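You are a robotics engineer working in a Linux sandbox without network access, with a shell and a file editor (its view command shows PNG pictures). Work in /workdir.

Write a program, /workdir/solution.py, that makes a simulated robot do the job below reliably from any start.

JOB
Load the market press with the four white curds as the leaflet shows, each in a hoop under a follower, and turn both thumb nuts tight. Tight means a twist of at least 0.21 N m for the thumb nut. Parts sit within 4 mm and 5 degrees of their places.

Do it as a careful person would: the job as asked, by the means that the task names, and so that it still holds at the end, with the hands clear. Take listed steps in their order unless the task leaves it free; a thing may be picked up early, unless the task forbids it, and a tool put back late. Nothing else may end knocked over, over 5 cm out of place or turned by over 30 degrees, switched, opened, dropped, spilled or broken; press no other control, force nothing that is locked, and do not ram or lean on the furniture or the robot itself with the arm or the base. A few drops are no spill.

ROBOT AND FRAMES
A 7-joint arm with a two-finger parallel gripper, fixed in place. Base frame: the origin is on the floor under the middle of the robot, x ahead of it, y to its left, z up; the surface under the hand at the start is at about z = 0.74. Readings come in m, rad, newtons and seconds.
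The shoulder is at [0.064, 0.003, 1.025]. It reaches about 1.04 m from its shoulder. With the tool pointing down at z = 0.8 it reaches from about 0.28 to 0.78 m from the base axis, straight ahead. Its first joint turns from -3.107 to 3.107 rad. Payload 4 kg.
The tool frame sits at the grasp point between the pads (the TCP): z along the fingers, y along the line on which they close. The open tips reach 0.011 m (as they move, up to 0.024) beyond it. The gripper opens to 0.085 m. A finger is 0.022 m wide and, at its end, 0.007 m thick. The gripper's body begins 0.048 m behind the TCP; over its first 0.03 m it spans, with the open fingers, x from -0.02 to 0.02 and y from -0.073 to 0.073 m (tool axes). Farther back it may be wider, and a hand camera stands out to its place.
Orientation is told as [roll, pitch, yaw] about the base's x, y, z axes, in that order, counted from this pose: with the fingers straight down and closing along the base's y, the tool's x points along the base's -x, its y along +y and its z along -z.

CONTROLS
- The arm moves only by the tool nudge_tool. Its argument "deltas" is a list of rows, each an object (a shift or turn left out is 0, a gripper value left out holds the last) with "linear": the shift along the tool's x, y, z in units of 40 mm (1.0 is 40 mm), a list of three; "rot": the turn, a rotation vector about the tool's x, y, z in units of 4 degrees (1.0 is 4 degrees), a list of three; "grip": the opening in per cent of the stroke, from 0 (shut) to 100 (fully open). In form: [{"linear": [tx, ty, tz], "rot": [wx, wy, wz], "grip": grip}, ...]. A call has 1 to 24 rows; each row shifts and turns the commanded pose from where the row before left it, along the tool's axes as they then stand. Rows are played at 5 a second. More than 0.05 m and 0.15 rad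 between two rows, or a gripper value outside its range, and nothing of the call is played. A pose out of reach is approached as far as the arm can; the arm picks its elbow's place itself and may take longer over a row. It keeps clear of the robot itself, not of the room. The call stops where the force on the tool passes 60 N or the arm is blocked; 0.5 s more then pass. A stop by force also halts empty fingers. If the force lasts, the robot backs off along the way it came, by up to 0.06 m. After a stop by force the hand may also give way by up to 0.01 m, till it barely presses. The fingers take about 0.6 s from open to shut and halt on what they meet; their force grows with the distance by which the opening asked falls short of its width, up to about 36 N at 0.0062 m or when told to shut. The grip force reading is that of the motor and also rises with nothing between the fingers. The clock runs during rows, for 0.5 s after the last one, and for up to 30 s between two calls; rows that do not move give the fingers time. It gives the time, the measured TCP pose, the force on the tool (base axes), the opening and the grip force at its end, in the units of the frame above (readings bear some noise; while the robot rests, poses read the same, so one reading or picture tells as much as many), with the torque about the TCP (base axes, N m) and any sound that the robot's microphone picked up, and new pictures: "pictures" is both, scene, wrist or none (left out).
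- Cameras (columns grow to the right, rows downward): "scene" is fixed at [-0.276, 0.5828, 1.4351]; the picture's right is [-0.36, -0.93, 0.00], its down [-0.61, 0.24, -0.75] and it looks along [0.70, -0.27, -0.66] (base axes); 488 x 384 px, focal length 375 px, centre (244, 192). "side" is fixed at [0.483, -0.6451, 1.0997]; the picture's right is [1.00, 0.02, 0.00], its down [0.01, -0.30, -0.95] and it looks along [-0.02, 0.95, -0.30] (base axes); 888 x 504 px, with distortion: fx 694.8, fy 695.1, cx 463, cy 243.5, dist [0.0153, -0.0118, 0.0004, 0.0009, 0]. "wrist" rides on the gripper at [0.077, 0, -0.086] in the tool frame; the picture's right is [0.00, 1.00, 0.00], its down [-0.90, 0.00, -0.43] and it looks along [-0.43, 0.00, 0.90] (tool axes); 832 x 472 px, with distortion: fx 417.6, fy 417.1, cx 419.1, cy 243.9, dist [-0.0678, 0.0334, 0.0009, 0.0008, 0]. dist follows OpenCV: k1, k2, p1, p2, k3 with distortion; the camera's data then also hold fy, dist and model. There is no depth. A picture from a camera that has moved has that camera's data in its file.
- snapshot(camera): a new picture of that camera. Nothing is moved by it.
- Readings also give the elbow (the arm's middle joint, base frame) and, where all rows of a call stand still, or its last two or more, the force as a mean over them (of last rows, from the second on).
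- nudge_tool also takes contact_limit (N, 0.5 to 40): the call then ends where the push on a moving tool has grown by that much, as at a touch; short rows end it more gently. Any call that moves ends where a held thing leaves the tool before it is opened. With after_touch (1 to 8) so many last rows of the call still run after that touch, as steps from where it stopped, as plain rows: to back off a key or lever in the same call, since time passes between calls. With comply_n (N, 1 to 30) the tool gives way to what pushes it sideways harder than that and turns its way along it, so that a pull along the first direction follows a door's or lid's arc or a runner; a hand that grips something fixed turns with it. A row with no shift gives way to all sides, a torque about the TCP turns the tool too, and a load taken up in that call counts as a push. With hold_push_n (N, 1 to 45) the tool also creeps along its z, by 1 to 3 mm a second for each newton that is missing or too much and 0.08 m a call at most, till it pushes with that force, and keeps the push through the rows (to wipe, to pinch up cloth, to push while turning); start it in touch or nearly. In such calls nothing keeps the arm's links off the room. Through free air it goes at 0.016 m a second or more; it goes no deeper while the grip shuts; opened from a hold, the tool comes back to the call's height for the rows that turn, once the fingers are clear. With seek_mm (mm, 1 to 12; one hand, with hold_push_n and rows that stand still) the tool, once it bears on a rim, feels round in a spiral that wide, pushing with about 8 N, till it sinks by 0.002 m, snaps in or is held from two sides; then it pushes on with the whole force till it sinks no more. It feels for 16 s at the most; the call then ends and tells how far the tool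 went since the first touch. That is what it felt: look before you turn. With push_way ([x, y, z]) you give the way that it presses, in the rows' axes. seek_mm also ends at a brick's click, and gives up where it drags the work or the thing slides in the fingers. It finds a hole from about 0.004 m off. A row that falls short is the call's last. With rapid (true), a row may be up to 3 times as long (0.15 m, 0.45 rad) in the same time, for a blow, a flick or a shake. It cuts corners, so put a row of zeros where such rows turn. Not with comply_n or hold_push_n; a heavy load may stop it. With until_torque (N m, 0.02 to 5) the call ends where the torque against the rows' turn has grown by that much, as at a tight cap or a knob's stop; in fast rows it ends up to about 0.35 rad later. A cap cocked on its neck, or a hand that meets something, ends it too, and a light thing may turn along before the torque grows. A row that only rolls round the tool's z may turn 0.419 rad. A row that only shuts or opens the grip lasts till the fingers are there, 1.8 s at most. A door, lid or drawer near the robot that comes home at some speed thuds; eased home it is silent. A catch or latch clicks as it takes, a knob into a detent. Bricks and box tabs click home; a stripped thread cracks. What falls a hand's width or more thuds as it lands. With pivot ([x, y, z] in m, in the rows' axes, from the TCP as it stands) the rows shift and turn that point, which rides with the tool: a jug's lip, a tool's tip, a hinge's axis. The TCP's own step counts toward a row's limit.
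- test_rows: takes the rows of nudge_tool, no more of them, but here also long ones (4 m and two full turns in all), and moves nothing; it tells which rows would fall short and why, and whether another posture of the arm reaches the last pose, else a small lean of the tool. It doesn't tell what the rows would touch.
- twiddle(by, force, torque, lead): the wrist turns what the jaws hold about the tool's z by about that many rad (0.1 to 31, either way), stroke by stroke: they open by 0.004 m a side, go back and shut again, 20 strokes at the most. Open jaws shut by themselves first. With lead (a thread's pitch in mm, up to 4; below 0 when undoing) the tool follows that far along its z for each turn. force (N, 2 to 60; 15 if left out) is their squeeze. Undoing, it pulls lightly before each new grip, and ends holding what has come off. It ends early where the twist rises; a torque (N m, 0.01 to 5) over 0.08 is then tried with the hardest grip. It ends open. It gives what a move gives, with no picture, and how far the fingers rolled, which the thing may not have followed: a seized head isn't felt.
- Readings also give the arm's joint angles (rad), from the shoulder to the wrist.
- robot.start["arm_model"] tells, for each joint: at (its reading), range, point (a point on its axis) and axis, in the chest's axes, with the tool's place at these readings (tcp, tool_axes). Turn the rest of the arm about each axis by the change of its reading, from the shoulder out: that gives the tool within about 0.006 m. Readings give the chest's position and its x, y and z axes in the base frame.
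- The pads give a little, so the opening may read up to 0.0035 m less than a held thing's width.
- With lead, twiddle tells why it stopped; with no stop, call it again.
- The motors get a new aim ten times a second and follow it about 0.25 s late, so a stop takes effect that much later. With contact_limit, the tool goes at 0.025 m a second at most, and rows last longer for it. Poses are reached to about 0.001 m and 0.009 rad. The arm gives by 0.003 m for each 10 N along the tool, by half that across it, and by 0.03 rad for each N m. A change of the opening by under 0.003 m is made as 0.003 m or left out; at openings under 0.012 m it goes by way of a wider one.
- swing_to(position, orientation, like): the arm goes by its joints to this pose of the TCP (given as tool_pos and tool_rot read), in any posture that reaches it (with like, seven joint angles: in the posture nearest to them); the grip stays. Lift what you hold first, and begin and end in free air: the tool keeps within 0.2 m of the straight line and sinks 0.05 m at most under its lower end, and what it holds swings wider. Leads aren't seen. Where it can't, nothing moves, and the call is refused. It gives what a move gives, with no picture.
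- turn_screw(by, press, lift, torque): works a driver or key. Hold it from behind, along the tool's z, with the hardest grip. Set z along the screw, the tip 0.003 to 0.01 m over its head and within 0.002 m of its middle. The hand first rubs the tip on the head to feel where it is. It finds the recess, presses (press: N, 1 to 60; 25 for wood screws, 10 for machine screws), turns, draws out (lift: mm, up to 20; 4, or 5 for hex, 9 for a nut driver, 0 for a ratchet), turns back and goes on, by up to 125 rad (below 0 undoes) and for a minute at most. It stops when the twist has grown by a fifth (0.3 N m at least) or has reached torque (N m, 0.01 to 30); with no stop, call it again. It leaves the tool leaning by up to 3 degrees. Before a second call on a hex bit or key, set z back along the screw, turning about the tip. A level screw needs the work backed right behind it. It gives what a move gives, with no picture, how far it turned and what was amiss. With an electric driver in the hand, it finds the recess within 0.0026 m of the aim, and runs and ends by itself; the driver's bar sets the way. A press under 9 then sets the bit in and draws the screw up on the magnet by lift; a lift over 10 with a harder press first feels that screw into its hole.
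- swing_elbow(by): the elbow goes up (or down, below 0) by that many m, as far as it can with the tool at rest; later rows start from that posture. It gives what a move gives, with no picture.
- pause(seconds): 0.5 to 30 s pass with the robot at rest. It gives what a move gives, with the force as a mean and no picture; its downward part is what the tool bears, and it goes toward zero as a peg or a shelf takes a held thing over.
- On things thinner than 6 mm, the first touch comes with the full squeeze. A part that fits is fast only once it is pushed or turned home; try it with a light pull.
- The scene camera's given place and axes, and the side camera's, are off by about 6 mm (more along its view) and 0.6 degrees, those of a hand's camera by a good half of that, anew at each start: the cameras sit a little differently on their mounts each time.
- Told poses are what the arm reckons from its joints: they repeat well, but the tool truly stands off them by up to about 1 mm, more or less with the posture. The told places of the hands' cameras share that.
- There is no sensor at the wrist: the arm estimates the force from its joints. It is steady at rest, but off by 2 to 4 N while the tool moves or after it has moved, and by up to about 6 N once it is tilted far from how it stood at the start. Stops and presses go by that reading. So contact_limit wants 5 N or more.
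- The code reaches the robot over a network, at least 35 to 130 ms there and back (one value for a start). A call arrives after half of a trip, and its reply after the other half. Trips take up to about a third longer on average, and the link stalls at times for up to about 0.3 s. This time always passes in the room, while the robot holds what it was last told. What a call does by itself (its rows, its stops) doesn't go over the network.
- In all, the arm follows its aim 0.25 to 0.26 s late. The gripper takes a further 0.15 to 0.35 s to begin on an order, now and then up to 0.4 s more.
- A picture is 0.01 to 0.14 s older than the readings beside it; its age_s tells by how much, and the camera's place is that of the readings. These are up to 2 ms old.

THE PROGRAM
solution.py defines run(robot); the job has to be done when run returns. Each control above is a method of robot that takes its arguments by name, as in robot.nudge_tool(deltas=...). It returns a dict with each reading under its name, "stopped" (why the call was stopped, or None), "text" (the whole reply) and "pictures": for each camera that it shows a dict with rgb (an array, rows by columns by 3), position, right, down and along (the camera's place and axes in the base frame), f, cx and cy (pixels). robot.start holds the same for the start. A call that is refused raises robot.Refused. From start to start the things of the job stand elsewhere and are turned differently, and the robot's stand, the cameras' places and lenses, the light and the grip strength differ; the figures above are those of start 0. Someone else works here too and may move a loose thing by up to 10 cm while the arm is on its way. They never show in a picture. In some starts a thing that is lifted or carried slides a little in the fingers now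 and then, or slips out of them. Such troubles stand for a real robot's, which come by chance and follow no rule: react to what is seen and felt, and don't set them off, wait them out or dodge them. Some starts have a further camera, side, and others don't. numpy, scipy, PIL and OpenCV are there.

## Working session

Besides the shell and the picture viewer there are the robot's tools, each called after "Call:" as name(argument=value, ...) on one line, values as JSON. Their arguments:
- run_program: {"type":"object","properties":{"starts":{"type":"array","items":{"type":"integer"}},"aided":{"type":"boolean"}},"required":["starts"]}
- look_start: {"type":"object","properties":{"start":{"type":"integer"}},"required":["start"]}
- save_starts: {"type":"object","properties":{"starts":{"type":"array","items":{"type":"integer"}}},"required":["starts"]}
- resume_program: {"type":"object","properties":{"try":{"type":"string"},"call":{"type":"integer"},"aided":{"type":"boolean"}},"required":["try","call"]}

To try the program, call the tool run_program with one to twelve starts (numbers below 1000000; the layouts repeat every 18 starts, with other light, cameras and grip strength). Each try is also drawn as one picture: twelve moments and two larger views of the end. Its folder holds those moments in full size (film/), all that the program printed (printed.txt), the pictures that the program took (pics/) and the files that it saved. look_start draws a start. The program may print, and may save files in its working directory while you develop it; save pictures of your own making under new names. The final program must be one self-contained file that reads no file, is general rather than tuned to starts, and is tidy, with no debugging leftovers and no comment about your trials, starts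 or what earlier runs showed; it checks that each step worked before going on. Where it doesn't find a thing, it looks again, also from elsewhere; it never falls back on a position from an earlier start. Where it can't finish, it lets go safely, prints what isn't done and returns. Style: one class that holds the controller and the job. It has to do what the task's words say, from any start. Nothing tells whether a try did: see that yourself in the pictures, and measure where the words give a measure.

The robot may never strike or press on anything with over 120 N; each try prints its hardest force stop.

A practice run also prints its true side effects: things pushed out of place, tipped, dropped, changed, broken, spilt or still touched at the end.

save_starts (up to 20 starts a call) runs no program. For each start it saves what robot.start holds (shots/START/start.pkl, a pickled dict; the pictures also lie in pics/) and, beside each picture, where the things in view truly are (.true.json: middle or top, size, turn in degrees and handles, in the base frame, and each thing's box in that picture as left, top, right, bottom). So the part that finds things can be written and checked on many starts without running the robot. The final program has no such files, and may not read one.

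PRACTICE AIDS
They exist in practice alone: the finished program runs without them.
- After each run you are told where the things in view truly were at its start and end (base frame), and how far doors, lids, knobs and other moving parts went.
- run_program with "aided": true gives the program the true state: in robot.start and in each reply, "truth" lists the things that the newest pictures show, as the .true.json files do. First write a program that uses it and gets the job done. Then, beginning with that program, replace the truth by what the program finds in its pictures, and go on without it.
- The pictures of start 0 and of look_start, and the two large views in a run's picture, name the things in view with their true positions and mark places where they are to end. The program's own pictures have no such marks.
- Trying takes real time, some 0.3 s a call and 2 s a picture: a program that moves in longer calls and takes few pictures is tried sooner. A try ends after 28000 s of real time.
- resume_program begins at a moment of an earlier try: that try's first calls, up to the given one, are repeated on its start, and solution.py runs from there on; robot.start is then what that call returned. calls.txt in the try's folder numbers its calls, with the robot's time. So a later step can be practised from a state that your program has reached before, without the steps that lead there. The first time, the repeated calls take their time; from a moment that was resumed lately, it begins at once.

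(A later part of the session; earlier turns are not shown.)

```bash
cd /workdir; sed -n 278,352p src/60_job.py
```

```text
        pose = fit([view], shape, grasp.frame, (0.003, 0.003, 0.001, 0.02, 0.02, 0.02), (20, 12, 8, 5, 3, 3))
        self.say("between", self.change(pose, grasp.frame), round(support([view], shape, pose), 2))  #D
        if support([view], shape, pose) < 0.4 or apart(pose, grasp.frame)[0] > 0.004:
            raise RuntimeError(f"the {shape.name} is not between the fingers")
        self.shut_on(shape)
        if not self.gripping(shape):
            self.grip(grasp.opening)
            raise RuntimeError(f"the fingers did not shut on the {shape.name}")
        view = self.look()
        planned = shifted(compose(grasp.tool, invert(grasp.hold)), (pose[0] - grasp.frame[0]) * (1, 1, 0))
        slack = (0.003, 0.003, 0.00005 if shape.is_round else 0.001, 0.03, 0.03, 0.03)
        pose = fit([view], as_held(shape, self.gap), planned, slack, (12, 8, 5, 3, 3))
        self.say("shut", self.change(compose(invert(view.tool), pose), invert(grasp.hold)), round(support([view], as_held(shape, self.gap), pose), 2))  #D
        self.loose = [other for other in self.loose if other is not thing]
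        self.held, self.taken = Record(shape=shape, grip=compose(invert(view.tool), pose), origin=pose), True
        self.move(straight(self.aim, shifted(self.aim, 0.05 * UP), 0.01))
        self.check_grip(self.look())

    def shut_on(self, shape):
        """Shuts the fingers on a part. A curd is first just touched, then taken with the least change of the opening."""
        if shape is not CURD:
            return self.grip(2 * shape.half[1] - shape.squeeze)
        self.grip(2 * shape.half[1] + 0.0001)
        for _ in range(3):
            self.grip(self.gap - shape.squeeze, rest=0)
            if self.mean_squeeze() > 0.5:
                return

    def mean_squeeze(self):
        """The grip force as a mean of several readings, for a soft part is held with hardly more than their noise."""
        forces = []
        for _ in range(7):
            self.note(self.robot.nudge_tool(deltas=[{}]))
            forces.append(self.reply["grasp_force"])
        self.say("settled", self.gap, np.mean(forces[1:]))  #D
        return np.mean(forces[1:])

    def gripping(self, shape):
        """Whether the opening is that of fingers which hold such a part."""
        return -(0.009 if shape is CURD else min(0.6 * shape.squeeze, 0.0045)) < self.gap - 2 * shape.half[1] < 0.003

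    def check_grip(self, view, jolted=True):
        """Measures how the part sits in the hand."""
        shape = self.held.shape
        grip, score = track(covered(view, self.built), as_held(shape, self.gap), self.held.grip, jolted)
        self.say("in hand", self.change(grip, self.held.grip), round(score, 2), grip[0] * 1000, self.gap, self.reply["grasp_force"])  #D
        if not self.gripping(shape) or shape is CURD and score < 0.6 and self.mean_squeeze() < 0.25:
            self.held = None
            raise RuntimeError(f"the {shape.name} slipped out of the fingers")
        self.held.grip = grip

    # ------------------------------------------------------------ putting in place

    def check_guide(self, step, views):
        """Measures anew what the step's part has to find."""
        if step.guide is None:
            return self.check_stand(views)
        guide = self.built[step.guide]
        others = [thing for thing in self.built + [self.stand] if thing is not guide]
        views = [covered(view, others + self.in_hand(view)) for view in views]
        model = PLANK_TOP if guide.shape is PLANK else guide.shape
        pose = fit(views, model, guide.pose, (0.003, 0.003, 0.0003, 0.003, 0.003, 0.015), (8, 5, 3, 3))
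        score = support(views, model, pose)
        self.say("guide", self.change(pose, guide.pose), round(score, 2))  #D
        if score < 0.35:
            self.check_stand(self.look_at(self.stand.pose[0] + 0.1 * UP))
            raise RuntimeError(f"the {guide.shape.name} in the press is not where it was")
        guide.pose = pose

    def line_up(self, step, release):
        """Brings the part just over its seat; gives the tool's pose for letting go."""
        shape = step.shape
        self.say("release", round(release.cost, 2), round(release.room, 4), round(release.drop, 4), to_polar(self.arm, release.tool))  #D
        if step.guide is None:
            over = shifted(release.tool, (SAFE_HEIGHT - release.tool[0][2]) * UP)
```

```bash
cd /workdir; cat src/00_head.py src/10_geom.py src/50_plan.py
```

```text
"""Loads the market press as its leaflet shows and tightens both thumb nuts.

All lengths are in metres and all angles in radians. A pose is a pair (position, rotation matrix).
"""
import contextlib
import itertools
from types import SimpleNamespace as Record

import cv2
import numpy as np
from scipy.optimize import least_squares
from scipy.spatial.transform import Rotation

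UP = np.array([0.0, 0.0, 1.0])
TOOL_DOWN = np.diag([-1.0, 1.0, -1.0])
STROKE = 0.085
CAMERA_PLACE, CAMERA_PITCH = np.array([0.0768, 0.0, -0.087]), np.radians(25.5)
SAFE_HEIGHT = 1.04
VANTAGES = (0.0, 0.48, -0.3), (0.3, 0.42, -0.1), (-0.3, 0.52, -0.45)
NUT_HOLD, NUT_OPEN = 0.018, 0.044
SWEEP = 4.0
FIRM = 25.0


# ---------------------------------------------------------------- geometry

def spin(vector):
    """Rotation matrix of a rotation vector."""
    return cv2.Rodrigues(np.asarray(vector, float))[0]


def spin_of(matrix):
    """Rotation vector of a rotation matrix."""
    return Rotation.from_matrix(matrix).as_rotvec()


def unit(vectors):
    return vectors / np.maximum(np.linalg.norm(vectors, axis=-1, keepdims=True), 1e-12)


def wrap(angle):
    return (angle + np.pi) % (2 * np.pi) - np.pi


def turn_between(a, b):
    """Rotation vector of the shortest turn from direction a to direction b."""
    axis = np.cross(a, b)
    return unit(axis) * np.arctan2(np.linalg.norm(axis), np.dot(a, b))


def tilt_of(rot):
    return np.arccos(np.clip(rot[2, 2], -1, 1))


def yaw_of(rot):
    return np.arctan2(rot[1, 0], rot[0, 0])


def apart(a, b):
    """The distance and the angle between two poses."""
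    return np.linalg.norm(a[0] - b[0]), np.linalg.norm(spin_of(a[1] @ b[1].T))


def compose(a, b):
    return a[0] + a[1] @ b[0], a[1] @ b[1]


def invert(pose):
    return -pose[1].T @ pose[0], pose[1].T


def shifted(pose, by):
    return pose[0] + by, pose[1]


def carry(pose, points):
    """Points of the pose's own frame in the outer frame."""
    return points @ pose[1].T + pose[0]


def straight(start, end, step=0.04, turn=0.13):
    """Evenly spaced poses that lead from start to end."""
    vector = spin_of(end[1] @ start[1].T)
    count = int(max(np.linalg.norm(end[0] - start[0]) / step, np.linalg.norm(vector) / turn)) + 1
    return [(start[0] + share * (end[0] - start[0]), spin(share * vector) @ start[1])
            for share in np.arange(1, count + 1) / count]


# ---------------------------------------------------------------- the arm

def measure_arm(start):
    """Shoulder, link lengths and joint ranges from the robot's own model."""
    model = start["arm_model"]
    points = np.array(model["point"])
    shoulder = np.r_[points[0, :2], points[1, 2]]
    return Record(shoulder=shoulder + start["chest position"], range=np.array(model["range"]),
                  upper=np.linalg.norm(points[3] - shoulder), fore=np.linalg.norm(points[5] - points[3]),
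                  hand=np.linalg.norm(model["tcp"] - points[5]))


def posture(arm, pose):
    """Joint angles with the elbow up, or None if the pose is beyond the arm's length."""
    wrist = pose[0] - arm.hand * pose[1][:, 2] - arm.shoulder
    span = np.linalg.norm(wrist)
    if not abs(arm.upper - arm.fore) < span < arm.upper + arm.fore:
        return None
    heading = np.arctan2(wrist[1], wrist[0])
    elbow = np.arccos((span ** 2 - arm.upper ** 2 - arm.fore ** 2) / (2 * arm.upper * arm.fore))
    lift = np.arccos(wrist[2] / span) - np.arctan2(arm.fore * np.sin(elbow), arm.upper + arm.fore * np.cos(elbow))
    rest = spin([0, -lift - elbow, 0]) @ spin(-heading * UP) @ pose[1]
    twist = np.arctan2(rest[1, 2], rest[0, 2])
    bend = np.arccos(np.clip(rest[2, 2], -1, 1))
    roll = np.arctan2(rest[2, 1], -rest[2, 0])
    return np.array([heading, lift, 0.0, elbow, -twist, bend, wrap(np.pi - roll)])


def leeway(arm, pose):
    """How far the joints stay from their ends and from awkward postures; below 0 the pose is unfit."""
    q = posture(arm, pose)
    if q is None:
        return -1.0
    return min(max(q[3] - 0.3, (q[3] - 0.14) / 5), arm.range[3, 1] - 0.03 - q[3], 1.3 - abs(q[4]), q[5] - 0.1,
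               arm.range[5, 1] - 0.08 - q[5], (arm.range[6, 1] - 0.3 - abs(q[6])) / 2)


def to_polar(arm, pose):
    """Heading, radius, height, the hand's yaw against the heading, and its lean in the heading's axes."""
    x, y = (pose[0] - arm.shoulder)[:2]
    heading = np.arctan2(y, x)
    local = spin(-heading * UP) @ pose[1]
    lean = turn_between(-UP, local[:, 2])
    level = spin(-lean) @ local
    return np.array([heading, np.hypot(x, y), pose[0][2], yaw_of(level), *lean[:2]])


def from_polar(arm, polar):
    heading, radius, height, yaw, lean_x, lean_y = polar
    about = spin(heading * UP)
    place = np.r_[arm.shoulder[:2], height] + radius * about[:, 0]
    return place, about @ spin([lean_x, lean_y, 0]) @ spin((yaw + np.pi) * UP) @ TOOL_DOWN


def arc(arm, start, end):
    """Poses from start to end round the robot, with the last joint kept off its ends."""
    a, b = to_polar(arm, start), to_polar(arm, end)
    length = np.hypot(max(a[1], b[1]) * (b[0] - a[0]), np.linalg.norm(b[1:3] - a[1:3]))
    angle = np.hypot(b[0] - a[0] + b[3] - a[3], np.linalg.norm(b[4:] - a[4:])) + 0.5 * abs(b[0] - a[0])
    count = int(max(length / 0.04, angle / 0.13)) + 1
    return [from_polar(arm, a + (b - a) * share) for share in np.arange(1, count + 1) / count]



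# ---------------------------------------------------------------- choosing poses for the hand

def skins(things):
    return np.concatenate([carry(thing.pose, thing.shape.skin) for thing in things])


def near(points, place, radius):
    return points[np.linalg.norm(points[:, :2] - place[:2], axis=1) < radius]


def distance(pose, boxes, points):
    """How near the points come to the boxes, which ride with the pose."""
    local = (points - pose[0]) @ pose[1]
    local = local[((local > boxes.min(axis=(0, 1)) - 0.05) & (local < boxes.max(axis=(0, 1)) + 0.05)).all(axis=1)]
    outside = np.maximum(np.maximum(boxes[:, :1] - local, local - boxes[:, 1:]), 0)
    return np.sqrt((outside ** 2).sum(axis=2).min(initial=0.05 ** 2))


def hand_corners(tool, gap):
    return carry(tool, np.concatenate([corners(box) for box in hand_boxes(gap)]))


def floor_map(views, middle):
    """A function that tells the height of the table or the board under points near middle."""
    cell, radius = 0.003, 0.2
    board = colour_plan(views, "board", level_grid(middle, radius, cell, BOARD)) > 0.5
    board = cv2.dilate(cv2.morphologyEx(board.astype(np.uint8), cv2.MORPH_OPEN, np.ones((3, 3))), np.ones((3, 3)))

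    def height(points):
        column, row = np.clip(np.round((points[:, :2] - middle[:2] + radius) / cell).astype(int), 0, len(board) - 1).T
        return np.where(board[row, column], BOARD, TABLE)

    return height


def turns(shape):
    """The turns about its upright axis that leave a part as it is."""
    return [(np.zeros(3), spin(yaw * UP)) for yaw in np.arange(0, 2 * np.pi, np.pi / (18 if shape.is_round else 1))]


def holds(shape):
    """Ways to hold a part: what each costs, and the tool's pose in the part's frame with the fingers shut and open.

    An open hand may be rolled a little, for the part comes round as the fingers shut. The steep pitches are for
    round parts that have fallen over; beyond a right angle the fingers come from the part's underside.
    """
    steep = [60, 75, 90] * shape.is_round + [135, 150] * (shape is NUT)
    pitches = [0] + [side * pitch for pitch in [8, 16, 25, 35, 45] + steep for side in (1, -1)]
    found = []
    for pitch, roll, (far, offset), (shallow, depth) in itertools.product(
            np.radians(pitches), np.radians([0, 6, -6, 12, -12]), enumerate(shape.offsets), enumerate(shape.depths)):
        pad = np.array([offset, 0, (shape.half[2] - depth + 0.008) * (1 if abs(pitch) < 2 else -1)])
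        rot = TOOL_DOWN @ spin([0, pitch, 0])
        shut, rolled = ((pad - turn[:, 2] * (fingertip(2 * shape.half[1]) - 0.008), turn)
                        for turn in (rot, rot @ spin([roll, 0, 0])))
        scant = max(0.004 - depth + shape.half[1] * abs(roll), 0)
        found.append((2 * abs(pitch) + 8 * abs(roll) + 0.6 * far + 0.5 * shallow + 1000 * scant, shut, rolled))
    return sorted(found, key=lambda hold: hold[0])


def tipped(shape, hold, lean):
    """The hold as it is when hand and part lean by so much, the hand toward upright and the part on its edge."""
    rot = spin(lean * unit(np.cross(hold[1][:, 2], -UP)))
    return compose(((shape.skin[:, 2].min() - (shape.skin @ rot[2]).min()) * UP, rot), hold)


def awkwardness(arm, tools):
    """What it costs the arm to pass through these tool poses; infinite if it cannot."""
    least = min(leeway(arm, tool) for tool in tools)
    return 3 * max(0.2 - least, 0) + 0.08 * abs(to_polar(arm, tools[0])[3]) if least > 0 else np.inf


def raised(arm, tool, height):
    """The pose lifted to at least this height, and drawn in or out as far as the arm needs."""
    polar, before = to_polar(arm, tool), leeway(arm, tool)
    polar[2] = max(polar[2], height)
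    for _ in range(30):
        if leeway(arm, from_polar(arm, polar)) > (min(0.05, before - 0.001) if before > 0 else 0.05):
            break
        polar[1] += 0.01 * np.sign(0.45 - polar[1])
        polar[4:] *= 0.98
    return from_polar(arm, polar)


def free_spots(views, shape, points, start):
    """Upright poses of a part on bare table and clear of the points, those nearest to start first."""
    cell, found = 0.01, []
    grid = level_grid(np.array([0.35, 0.05]), 0.7, cell, TABLE)
    bare = (colour_plan(views, "wood", grid) > 0.6).astype(np.uint8)
    column, row = np.clip(np.round((points[:, :2] - grid[0, 0, :2]) / cell).astype(int), 0, len(bare) - 1).T
    bare[row, column] = 0
    room = cv2.distanceTransform(bare, cv2.DIST_L2, 5) * cell
    spots = grid[np.abs(np.linalg.norm(grid[..., :2], axis=-1) - 0.56) < 0.16] - shape.skin[:, 2].min() * UP
    for yaw in np.arange(1 if shape.is_round else 12) * np.pi / 12:
        rot = spin(yaw * UP)
        spine = np.outer(np.linspace(-1, 1, 9), rot[:, 0]) * (shape.half[0] - shape.half[1])
        clear = sample(room, (spots[:, None] + spine - grid[0, 0])[..., :2] / cell).min(axis=1) > shape.half[1] + 0.025
        found += [(spot, rot) for spot in spots[clear]]
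    return sorted(found, key=lambda pose: np.linalg.norm(pose[0] - start))[::len(found) // 60 + 1]


def plan_release(arm, shape, hold, seat, mouth, points):
    """The best tool pose in which to let go of a part that is to sit at seat, or None.

    The part comes straight down from above the height mouth, which is None on the bare table.
    If it goes into a hoop, it is let go just so high that the fingers stay clear of the rim.
    """
    best, boxes, points = None, hand_boxes(2 * shape.half[1] + 0.012), near(points, seat[0], 0.35)
    lowest = hand_corners(compose(seat, hold), 2 * shape.half[1] - 0.004)[:, 2].min()
    drop, depth = 0.0007, mouth - seat[0][2] + shape.half[2] if mouth else 0.02
    if mouth and shape in (CURD, FOLLOWER):
        drop = max(drop, mouth + 0.003 - lowest)
    if drop > max(depth - 0.006, 0.001) or lowest < TABLE + 0.0005:
        return None
    if tilt_of(hold[1] @ TOOL_DOWN) > (0.97 if mouth is None else 0.1 if shape is NUT else 0.85):
        return None
    for turn in turns(shape):
        tool = shifted(compose(compose(seat, turn), hold), drop * UP)
        cost = awkwardness(arm, [tool, shifted(tool, (depth + 0.025) * UP)])
        if cost < (best.cost if best else np.inf):
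            way = [shifted(tool, rise * UP) for rise in np.arange(0, SAFE_HEIGHT - tool[0][2], 0.02)]
            fingers, body = (min(distance(pose, part, points) for pose in way) for part in (boxes[:6], boxes[6:]))
            cost += 60 * max(0.005 - fingers, 0) + 60 * max(0.018 - body, 0)
            if fingers > 0.001 and body > 0.003 and cost < (best.cost if best else np.inf):
                best = Record(cost=cost, drop=drop, tool=tool, room=body)
    return best


def plan_grasp(arm, thing, points, floor, onward, failed):
    """The best way to pick a thing up, or None.

    onward tells what a hold costs at the other end. A hand turned as in one of the failed poses costs more.
    """
    shape, best, points = thing.shape, None, near(points, thing.pose[0], 0.3)
    width = 2 * shape.half[1]
    sides = [thing.pose] + [compose(thing.pose, (np.zeros(3), spin([np.pi, 0, 0])))] * reversible(shape)
    frames = [compose(side, turn) for side in sides if shape is NUT or side[1][2, 2] > -0.3 for turn in turns(shape)]
    for base, hold, rolled in holds(shape):
        if best and base > best.cost:
            break
        options = []
        for frame in frames:
            tool = compose(frame, rolled)
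            if tool[1][2, 2] > -0.55:
                continue
            start = shifted(tool, -0.06 * tool[1][:, 2])
            cost = base + 0.6 * abs(tool[1][2, 1]) + awkwardness(arm, [tool, start, shifted(tool, 0.05 * UP)])
            cost += 0.4 * sum(np.trace(tool[1].T @ other[1]) > 2.8 for other in failed)
            if cost < (best.cost if best else np.inf):
                options += grasp_options(cost, tool, start, frame, width, points, floor)
        extra = onward(hold) if options else np.inf
        for option in options:
            if option.cost + extra < (best.cost if best else np.inf):
                best = Record(**{**vars(option), "cost": option.cost + extra, "hold": hold})
    return best


def grasp_options(cost, tool, start, frame, width, points, floor):
    """The openings with which the hand fits round a thing in this pose."""
    tips = np.concatenate([hand_corners(tool, gap) for gap in (width, width + 0.015)])
    if (tips[:, 2] - floor(tips)).min() < 0.0015:
        return []
    options = []
    for spare, penalty in ((0.024, 0.0), (0.015, 0.2), (0.009, 0.6)):
        boxes = hand_boxes(width + spare)
        boxes[:, 0, 2] -= 0.06
        room = distance(tool, boxes, points)
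        if room > 0.001:
            options.append(Record(cost=cost + penalty + 60 * max(0.012 - room, 0), tool=tool, start=start,
                                  frame=frame, opening=width + spare, room=room))
        if room > 0.012:
            break
    return options
```

```bash
cd /workdir; cat src/20_view.py src/30_shapes.py
```

```text
# ---------------------------------------------------------------- the hand

def fingertip(gap):
    """How far the fingertips reach beyond the tool point at this opening."""
    return np.sqrt(0.05715 ** 2 - (gap / 2 - 0.0053) ** 2) - 0.0324


def hand_boxes(gap):
    """The hand as boxes (lowest corner, highest corner) in the tool frame; the first six are the fingers."""
    tip, half = fingertip(gap), gap / 2
    finger = [(0.011, half + 0.008, tip - 0.012, tip), (0.011, half + 0.015, tip - 0.04, tip - 0.007),
              (0.018, half + 0.028, tip - 0.065, tip - 0.033)]
    boxes = [[(-x, half, back), (x, y, front)] for x, y, back, front in finger]
    boxes += [[(-x, -y, back), (x, -half, front)] for x, y, back, front in finger]
    boxes += [[(-0.020, -0.073, -0.090), (0.020, 0.073, -0.048)],
              [(-0.040, -0.022, -0.300), (0.040, 0.022, -0.085)],
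              [(-0.031, -0.038, -0.300), (0.031, 0.038, -0.085)],
              [(0.030, -0.014, -0.125), (0.100, 0.014, -0.078)],
              [(0.030, -0.048, -0.165), (0.083, 0.048, -0.130)],
              [(-0.054, -0.015, -0.122), (-0.030, 0.015, -0.072)]]
    return np.array(boxes)


def corners(box):
    return np.array(list(itertools.product(*np.transpose(box))))


# ---------------------------------------------------------------- pictures

def make_view(picture, gap, camera):
    """A hand-camera picture with its lens, its pose, the tool's pose, and the pixels that the fingers leave free."""
    axes = np.array([picture["right"], picture["down"], picture["along"]]).T
    told = np.array(picture["position"], float), Rotation.from_matrix(axes).as_matrix()
    mount = CAMERA_PLACE, spin([0, -CAMERA_PITCH, 0]) @ spin(np.pi / 2 * UP)
    view = Record(told=told, pose=compose(told, camera.correction), tool=compose(told, invert(mount)),
                  rgb=np.asarray(picture["rgb"], np.uint8), maps={}, table=camera.table,
                  focal=np.array([picture["f"], picture.get("fy", picture["f"])]),
                  centre=np.array([picture["cx"], picture["cy"]]),
                  dist=np.array(picture.get("dist", np.zeros(5)), float))
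    view.smooth = cv2.GaussianBlur(view.rgb.astype(np.float32), (0, 0), 0.8)
    hidden = np.zeros(view.rgb.shape[:2], np.uint8)
    for box in hand_boxes(gap)[:6]:
        cv2.fillConvexPoly(hidden, outline(view, carry(view.tool, corners(box))), 1)
    hidden = cv2.dilate(hidden, np.ones((camera.margin, camera.margin), np.uint8))
    hidden[:2] = hidden[-2:] = hidden[:, :2] = hidden[:, -2:] = 1
    view.free, view.cover = (1 - hidden).astype(np.float32), np.zeros(hidden.shape, np.float32)
    return view


def covered(view, things):
    """The view with, for each pixel, the height of the highest of these things that shows there."""
    cover = np.zeros_like(view.cover)
    pieces = [carry(thing.pose, piece) for thing in things for piece in thing.shape.pieces]
    for piece in sorted(pieces, key=lambda piece: piece[:, 2].max()):
        if ((piece - view.pose[0]) @ view.pose[1][:, 2]).min() > 0.02:
            cv2.fillConvexPoly(cover, outline(view, piece), float(piece[:, 2].max()))
    return Record(**{**vars(view), "cover": cv2.dilate(cover, np.ones((5, 5), np.uint8))})


def outline(view, points):
    return cv2.convexHull(project(view, points).astype(np.int32))


def project(view, points):
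    """Pixels of points."""
    local = (points - view.pose[0]) @ view.pose[1]
    depth = np.maximum(local[..., 2], 0.005)
    x, y = local[..., 0] / depth, local[..., 1] / depth
    square = x * x + y * y
    k1, k2, p1, p2, k3 = view.dist
    gain = 1 + square * (k1 + square * (k2 + square * k3))
    bent = np.stack([x * gain + 2 * p1 * x * y + p2 * (square + 2 * x * x),
                     y * gain + 2 * p2 * x * y + p1 * (square + 2 * y * y)], axis=-1)
    return np.clip(bent * view.focal + view.centre, -9000, 9000)


def sight_lines(view, pixels):
    """Directions of pixels in the camera's axes, at depth 1."""
    matrix = np.array([[view.focal[0], 0, view.centre[0]], [0, view.focal[1], view.centre[1]], [0, 0, 1]])
    flat = cv2.undistortPoints(np.asarray(pixels, float).reshape(-1, 1, 2), matrix, view.dist)[:, 0]
    return np.c_[flat, np.ones(len(flat))]


def sample(image, pixels):
    """The image at a rows x columns x 2 array of pixels; 0 outside it."""
    return cv2.remap(image, pixels.astype(np.float32), None, cv2.INTER_LINEAR)


def table_colour(views):
    """The median colour of the wooden table top, by which light and colour cast are judged."""
    pixels = np.concatenate([view.smooth[::4, ::4].reshape(-1, 3) for view in views]) + 1
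    warm, yellow = np.log(pixels[:, 0] / pixels[:, 1]), np.log(pixels[:, 1] / pixels[:, 2])
    wood = pixels[(warm > 0.1) & (warm < 0.45) & (yellow > warm + 0.02) & (yellow < 0.6) & (pixels[:, 1] > 60)]
    return np.median(wood, axis=0)


def likeness(view, colour, pixels):
    """How much the pixels look like this colour, from 0 to 1."""
    if not view.maps:
        def above(values, edge, soft=0.04):
            return np.clip(0.5 + (values - edge) / (2 * soft), 0, 1)

        level = np.log((cv2.GaussianBlur(view.smooth, (0, 0), 0.8) + 4) / (view.table + 4).astype(np.float32))
        light = level[..., 1]
        warm, yellow = level[..., 0] - light + 0.26, light - level[..., 2] + 0.36
        clipped = above(view.smooth[..., 0], 248, 5)
        glare = above(view.smooth[..., 1], 244, 5)
        grey = above(-warm, -0.13) * above(warm, -0.12) * above(light, -0.95, 0.15) * above(yellow, -0.15)
        maps = {
            "wood": above(yellow, 0.3) * above(warm, 0.08) * above(-warm, -0.45) * above(light, -0.45, 0.1),
            "board": above(-yellow, -0.27) * above(warm, 0.1),
            "white": grey * above(0.25 * warm - yellow, 0.08 * clipped - 0.24),
            "red": above(warm - 0.6 * yellow, 0.215, 0.035) * above(warm - yellow, 0.12) * above(-light, -0.1, 0.1),
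            "green": above(-warm, 0.13) * above(yellow, 0.02),
            "brass": np.maximum(above(yellow - warm, 0.3, 0.08) * above(yellow, 0.45, 0.08) * above(warm, -0.08), glare)}
        view.maps.update({name: (255 * share).astype(np.uint8) for name, share in maps.items()})
    return sample(view.maps[colour], pixels) / np.float32(255)


def shared_features(views):
    """Features that show in two views: the views' numbers and the two lines of sight."""
    sift, found = cv2.SIFT_create(2000, contrastThreshold=0.012), []
    for view in views:
        keys, looks = sift.detectAndCompute(cv2.cvtColor(view.rgb, cv2.COLOR_RGB2GRAY),
                                            cv2.erode(view.free.astype(np.uint8), np.ones((11, 11), np.uint8)))
        found.append((unit(sight_lines(view, np.array([key.pt for key in keys]) - 0.25)), looks))
    pairs = [(i, j, found[i][0][best.queryIdx], found[j][0][best.trainIdx])
             for i, j in itertools.combinations(range(len(views)), 2)
             for best, second in cv2.BFMatcher().knnMatch(found[i][1], found[j][1], k=2)
             if best.distance < 0.8 * second.distance]
    return map(np.array, zip(*pairs))


def camera_correction(views):
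    """How the camera truly sits against its told pose.

    The lines of sight to a shared feature have to meet, and those to the wood grain have to meet
    on the table. Each view may also be off a little by itself.
    """
    first, second, lines_a, lines_b = shared_features(views)
    places, axes = (np.array([view.told[k] for view in views]) for k in (0, 1))

    def meeting(change):
        own = change[6:].reshape(-1, 6)
        origin = places + axes @ change[:3] + own[:, :3]
        turned = Rotation.from_rotvec(own[:, 3:]).as_matrix() @ axes @ spin(change[3:6])
        a, b = np.einsum("nij,nj->ni", turned[first], lines_a), np.einsum("nij,nj->ni", turned[second], lines_b)
        base, normal = origin[second] - origin[first], np.cross(a, b)
        across_a, across_b, sine = np.cross(base, a), np.cross(base, b), np.linalg.norm(normal, axis=1) + 1e-9
        miss = (normal * base).sum(axis=1) / np.hypot(*np.linalg.norm([across_a, across_b], axis=2))
        drop = (across_b * normal).sum(axis=1) / sine ** 2 * a[:, 2]
        return miss * views[0].focal[0], origin[first, 2] + drop, sine * views[0].focal[0] / (np.abs(drop) + 0.01) / 1.4

    def misses(change):
        miss, height, gain = meeting(change)
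        return np.r_[miss[kept], ((height - TABLE) * gain)[on_table], 0.6 * change / spread]

    change = np.zeros(6 + 6 * len(views))
    for pixels, search, freedom in ((5.0, None, 0.1), (1.5, None, 0.1), (0.8, 0.016, 0.3), (0.6, 0.003, 1), (0.3, 0.0, 1)):
        spread = freedom * np.r_[[0.01] * 3, [0.05] * 3, ([0.0004] * 3 + [0.001] * 3) * len(views)]
        miss, height, _ = meeting(change)
        kept = (np.abs(miss) < 4 * pixels) & (np.abs(height - TABLE - 0.1) < 0.2)
        on_table = np.zeros(len(kept), bool)
        if search is not None:
            levels = TABLE + np.linspace(-search, search, 33)[:, None]
            crowd, below = ((np.abs(height[kept] - levels + step) < 0.003).sum(axis=1) for step in (0, BOARD - TABLE))
            on_table = kept & (np.abs(height - levels[np.argmax(crowd - 2 * below)]) < 0.003)
        change = least_squares(misses, change, loss="soft_l1" if search else "cauchy", f_scale=pixels,
                               x_scale=spread, max_nfev=10).x
    return change[:3], spin(change[3:6])


# ---------------------------------------------------------------- the things of the job

def ring(radius, height, count=36, x=0.0):
    angles = (np.arange(count) + 0.5) * 2 * np.pi / count
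    return np.c_[x + radius * np.cos(angles), radius * np.sin(angles), np.full(count, height)]


def block(x, y, z):
    return corners([(-x, -y, -z), (x, y, z)])


def barrel(radius, height, end_radius, bevel):
    return np.concatenate([ring(r, side * z) for r, z in ((radius, height - bevel), (end_radius, height))
                           for side in (-1, 1)])


def lattice(half, step):
    """Points on the top and the bottom of a block."""
    spans = [np.linspace(-h, h, int(2 * h / step) + 2) for h in half[:2]]
    return np.array(list(itertools.product(*spans, (-half[2], half[2]))))


def marks(points, darker, face):
    """Edges inside a thing's outline: points, the way to the darker side, and the face that must be seen."""
    points = np.array(points, float)
    return np.stack([points, np.broadcast_to(darker, points.shape), np.broadcast_to(face, points.shape)], axis=1)


def rim_marks(radius, height, count=36):
    """A top edge above a darker wall."""
    return marks(ring(radius, height, count), ring(1, 0, count), unit(ring(1, 0.02, count)))


def face_marks(radius, height, count=36, x=0.0):
    """A round face inside a darker bevel."""
    return marks(ring(radius, height, count, x), ring(1, 0, count), UP)


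def hole_marks(radius, height, count=16, x=0.0):
    return marks(ring(radius, height, count, x), -ring(1, 0, count), UP)


def beam_marks(width, height):
    """The holes of a plank or bar, and its long top edges above their darker sides."""
    return [hole_marks(0.0055, height, x=side * ROD) for side in (-1, 1)] + [
        marks([(x, side * width, height) for x in np.linspace(-0.11, 0.11, 24)], (0, side, 0), (0, side, 0))
        for side in (-1, 1)]


def groove_marks(height):
    """The grooves of a plank's two drain discs."""
    found = []
    for middle, k, side in itertools.product((-SEAT, SEAT), range(-3, 4), (-1, 1)):
        y = 0.00555 * k
        half = np.sqrt(0.0212 ** 2 - y ** 2)
        found.append(marks([(middle + x * half, y + side * 0.00065, height) for x in (-0.6, 0.6)], (0, -side, 0), UP))
        found.append(marks([(middle + side * half, y, height)], (-side, 0, 0), UP))
    return found


def both_ends(found):
    return found + [mark * (1, -1, -1) for mark in found]


def make_part(name, colour, body, edges, depths, squeeze, offsets=None):
    """A part: a convex body round its middle, the edges that show inside its outline, and how to hold it.

    The fingertips go down its sides by one of the depths and shut by squeeze further than its width.
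    Long parts are held at one of the offsets from their middle.
    """
    half = np.full(3, np.linalg.norm(body[:, :2], axis=1).max())
    if offsets:
        half = body.max(axis=0)
        skin = lattice(half, 0.008)
    else:
        half[2] = body[:, 2].max()
        skin = np.concatenate([ring(half[0], z, 20) for z in np.linspace(-half[2], half[2], 5)]
                              + [ring(0.008, half[2], 3)])
    return Record(name=name, colour=colour, pieces=[body], marks=np.concatenate(edges), half=half, skin=skin,
                  is_round=not offsets, depths=depths, squeeze=squeeze, offsets=offsets or (0.0,))


def make_nut():
    """The thumb nut; the origin is the middle of its head, and the hub is underneath."""
    edges = both_ends([rim_marks(0.015, 0.0055, 24)]) + [hole_marks(0.004, 0.0055)]
    edges += [mark * (1, -1, -1) for mark in (rim_marks(0.0085, 0.0055 + HUB, 16), hole_marks(0.004, 0.0055 + HUB))]
    nut = make_part("thumb nut", "brass", barrel(0.015, 0.0055, 0.015, 0.001), edges, (0.011, 0.008, 0.004), 0.012)
    nut.pieces.append(np.r_[ring(0.0085, -0.0055), ring(0.0085, -0.0055 - HUB)])
    nut.skin = np.r_[nut.skin, ring(0.0085, -0.0055 - HUB, 8)]
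    return nut


def top_of(part, edges):
    """A part that is known by these edges on its top alone, not by its outline."""
    return Record(**{**vars(part), "pieces": [], "colour": None, "marks": np.concatenate(edges)})


def make_stand():
    """The tray and its two rods; the origin is on the table."""
    rods = [np.r_[ring(0.004, 0.1, 16, x), ring(0.004, ROD_TOP - 0.001, 16, x), ring(0.003, ROD_TOP, 16, x)]
            for x in (-ROD, ROD)]
    sides = [(x, side * 0.059, 0.011) for x in np.linspace(-0.11, 0.11, 16) for side in (-1, 1)]
    ends = [(side * 0.134, y, 0.011) for y in np.linspace(-0.04, 0.04, 8) for side in (-1, 1)]
    edges = [marks(sides, np.sign(sides) * (0, 1, 0), UP), marks(ends, np.sign(ends) * (1, 0, 0), UP)]
    edges += [face_marks(0.003, ROD_TOP, 16, x) for x in (-ROD, ROD)]
    tray = lattice((0.14, 0.065, 0.02), 0.008)
    skin = [tray[(tray[:, 2] > 0) & (np.abs(tray[:, :2]) > (0.13, 0.055)).any(axis=1)]]
    skin += [ring(0.0045, z, 6, x) for x in (-ROD, ROD) for z in np.linspace(0.01, ROD_TOP, 22)]
    return Record(name="stand", colour=None, pieces=rods, marks=np.concatenate(edges), skin=np.concatenate(skin),
                  half=np.array([0.14, 0.065, ROD_TOP]), is_round=False)


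def make_leaflet():
    """The leaflet as an obstacle; the origin is under its lower edge, and it leans back along y."""
    sheet = lattice((0.225, 0.155, 0.012), 0.015) + (0, 0.15, 0)
    return Record(name="leaflet", skin=sheet @ spin([np.radians(61), 0, 0]).T, half=np.array([0.21, 0.15, 0.13]),
                  is_round=False)


TABLE, BOARD = 0.740, 0.750
ROD, SEAT, ROD_TOP, TRAY_FLOOR = 0.098, 0.042, 0.220, 0.009
DISC, HUB, LEAD_IN, PITCH = 0.006, 0.0045, 0.0075, 0.00125
PLANK = make_part("plank", None, block(0.115, 0.028, 0.007), beam_marks(0.028, 0.007) + groove_marks(0.007 + DISC),
                  (0.0115, 0.009, 0.006), 0.012, (0.023, 0.0, -0.03, 0.06, -0.06))
BAR = make_part("bar", "green", block(0.115, 0.014, 0.01), both_ends(beam_marks(0.014, 0.01)),
                (0.016, 0.012, 0.008), 0.012, (-0.027, 0.023, -0.06, 0.06))
HOOP = make_part("hoop", "white", barrel(0.028, 0.027, 0.028, 0.001),
                 both_ends([rim_marks(0.028, 0.027), hole_marks(0.025, 0.0258, 36)]), (0.026, 0.018), 0.004)
CURD = make_part("curd", "white", barrel(0.023, 0.019, 0.0204, 0.003), both_ends([rim_marks(0.0204, 0.019)]),
                 (0.02, 0.017, 0.013), 0.0027)
FOLLOWER = make_part("follower", "red", barrel(0.0235, 0.015, 0.0215, 0.002),
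                     both_ends([rim_marks(0.0235, 0.013), face_marks(0.0215, 0.015)]), (0.015, 0.011), 0.012)
NUT, STAND, LEAFLET = make_nut(), make_stand(), make_leaflet()
PLANK_TOP = top_of(PLANK, [PLANK.marks] + [face_marks(0.022, 0.007 + DISC, 60, x) for x in (-SEAT, SEAT)])
CURD_TOP = top_of(CURD, [face_marks(0.0204, 0.019, 48)])
NUT_RIM = top_of(NUT, [face_marks(0.0147, 0.0055, 144)])


def as_held(shape, gap):
    """The part's shape between the fingers, where a curd is squashed along its y."""
    scale = np.array([1, min(gap / 0.046, 1) if shape is CURD else 1, 1])
    edges = shape.marks.copy()
    edges[:, 0] *= scale
    return Record(**{**vars(shape), "pieces": [piece * scale for piece in shape.pieces], "marks": edges,
                     "colour": None if shape.is_round else shape.colour})


def reversible(shape):
    """Whether the part is the same upside down."""
    return shape.name in ("hoop", "curd", "follower", "bar")


def twin(shape, pose, like):
    """Of the poses that look the same as this one, the one that is turned least from the rotation like."""
    axis = pose[1][:, 2] * (-1 if reversible(shape) and pose[1][:, 2] @ like[:, 2] < 0 else 1)
    rot = spin(turn_between(like[:, 2], axis)) @ like
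    if not shape.is_round:
        rot = spin(turn_between(rot[:, 0], pose[1][:, 0] * (1 if pose[1][:, 0] @ rot[:, 0] > 0 else -1))) @ rot
    return pose[0], rot


def leaflet_steps():
    """The parts in the leaflet's order.

    Each step tells where the part's middle goes in the stand's frame, which earlier step's part
    guides it (None for the rods), and the height of the tip or rim that it has to find on its way down.
    """
    steps, floor = [], TRAY_FLOOR

    def add(shape, x, bottom, guide, mouth):
        steps.append(Record(shape=shape, place=np.array([x, 0, bottom + shape.half[2]]), guide=guide, mouth=mouth))
        return bottom + 2 * shape.half[2]

    for _ in range(2):
        plank = len(steps)
        face = add(PLANK, 0, floor, None, ROD_TOP)
        rim, _ = (add(HOOP, x, face, plank, face + DISC) for x in (-SEAT, SEAT))
        curds, _ = (add(CURD, x, face + DISC, plank + k, rim) for k, x in ((1, -SEAT), (2, SEAT)))
        floor, _ = (add(FOLLOWER, x, curds, plank + k, rim) for k, x in ((1, -SEAT), (2, SEAT)))
    add(BAR, 0, floor, None, ROD_TOP)
    for x in (-ROD, ROD):
        add(NUT, x, ROD_TOP - LEAD_IN + HUB, None, ROD_TOP)
    return steps
```

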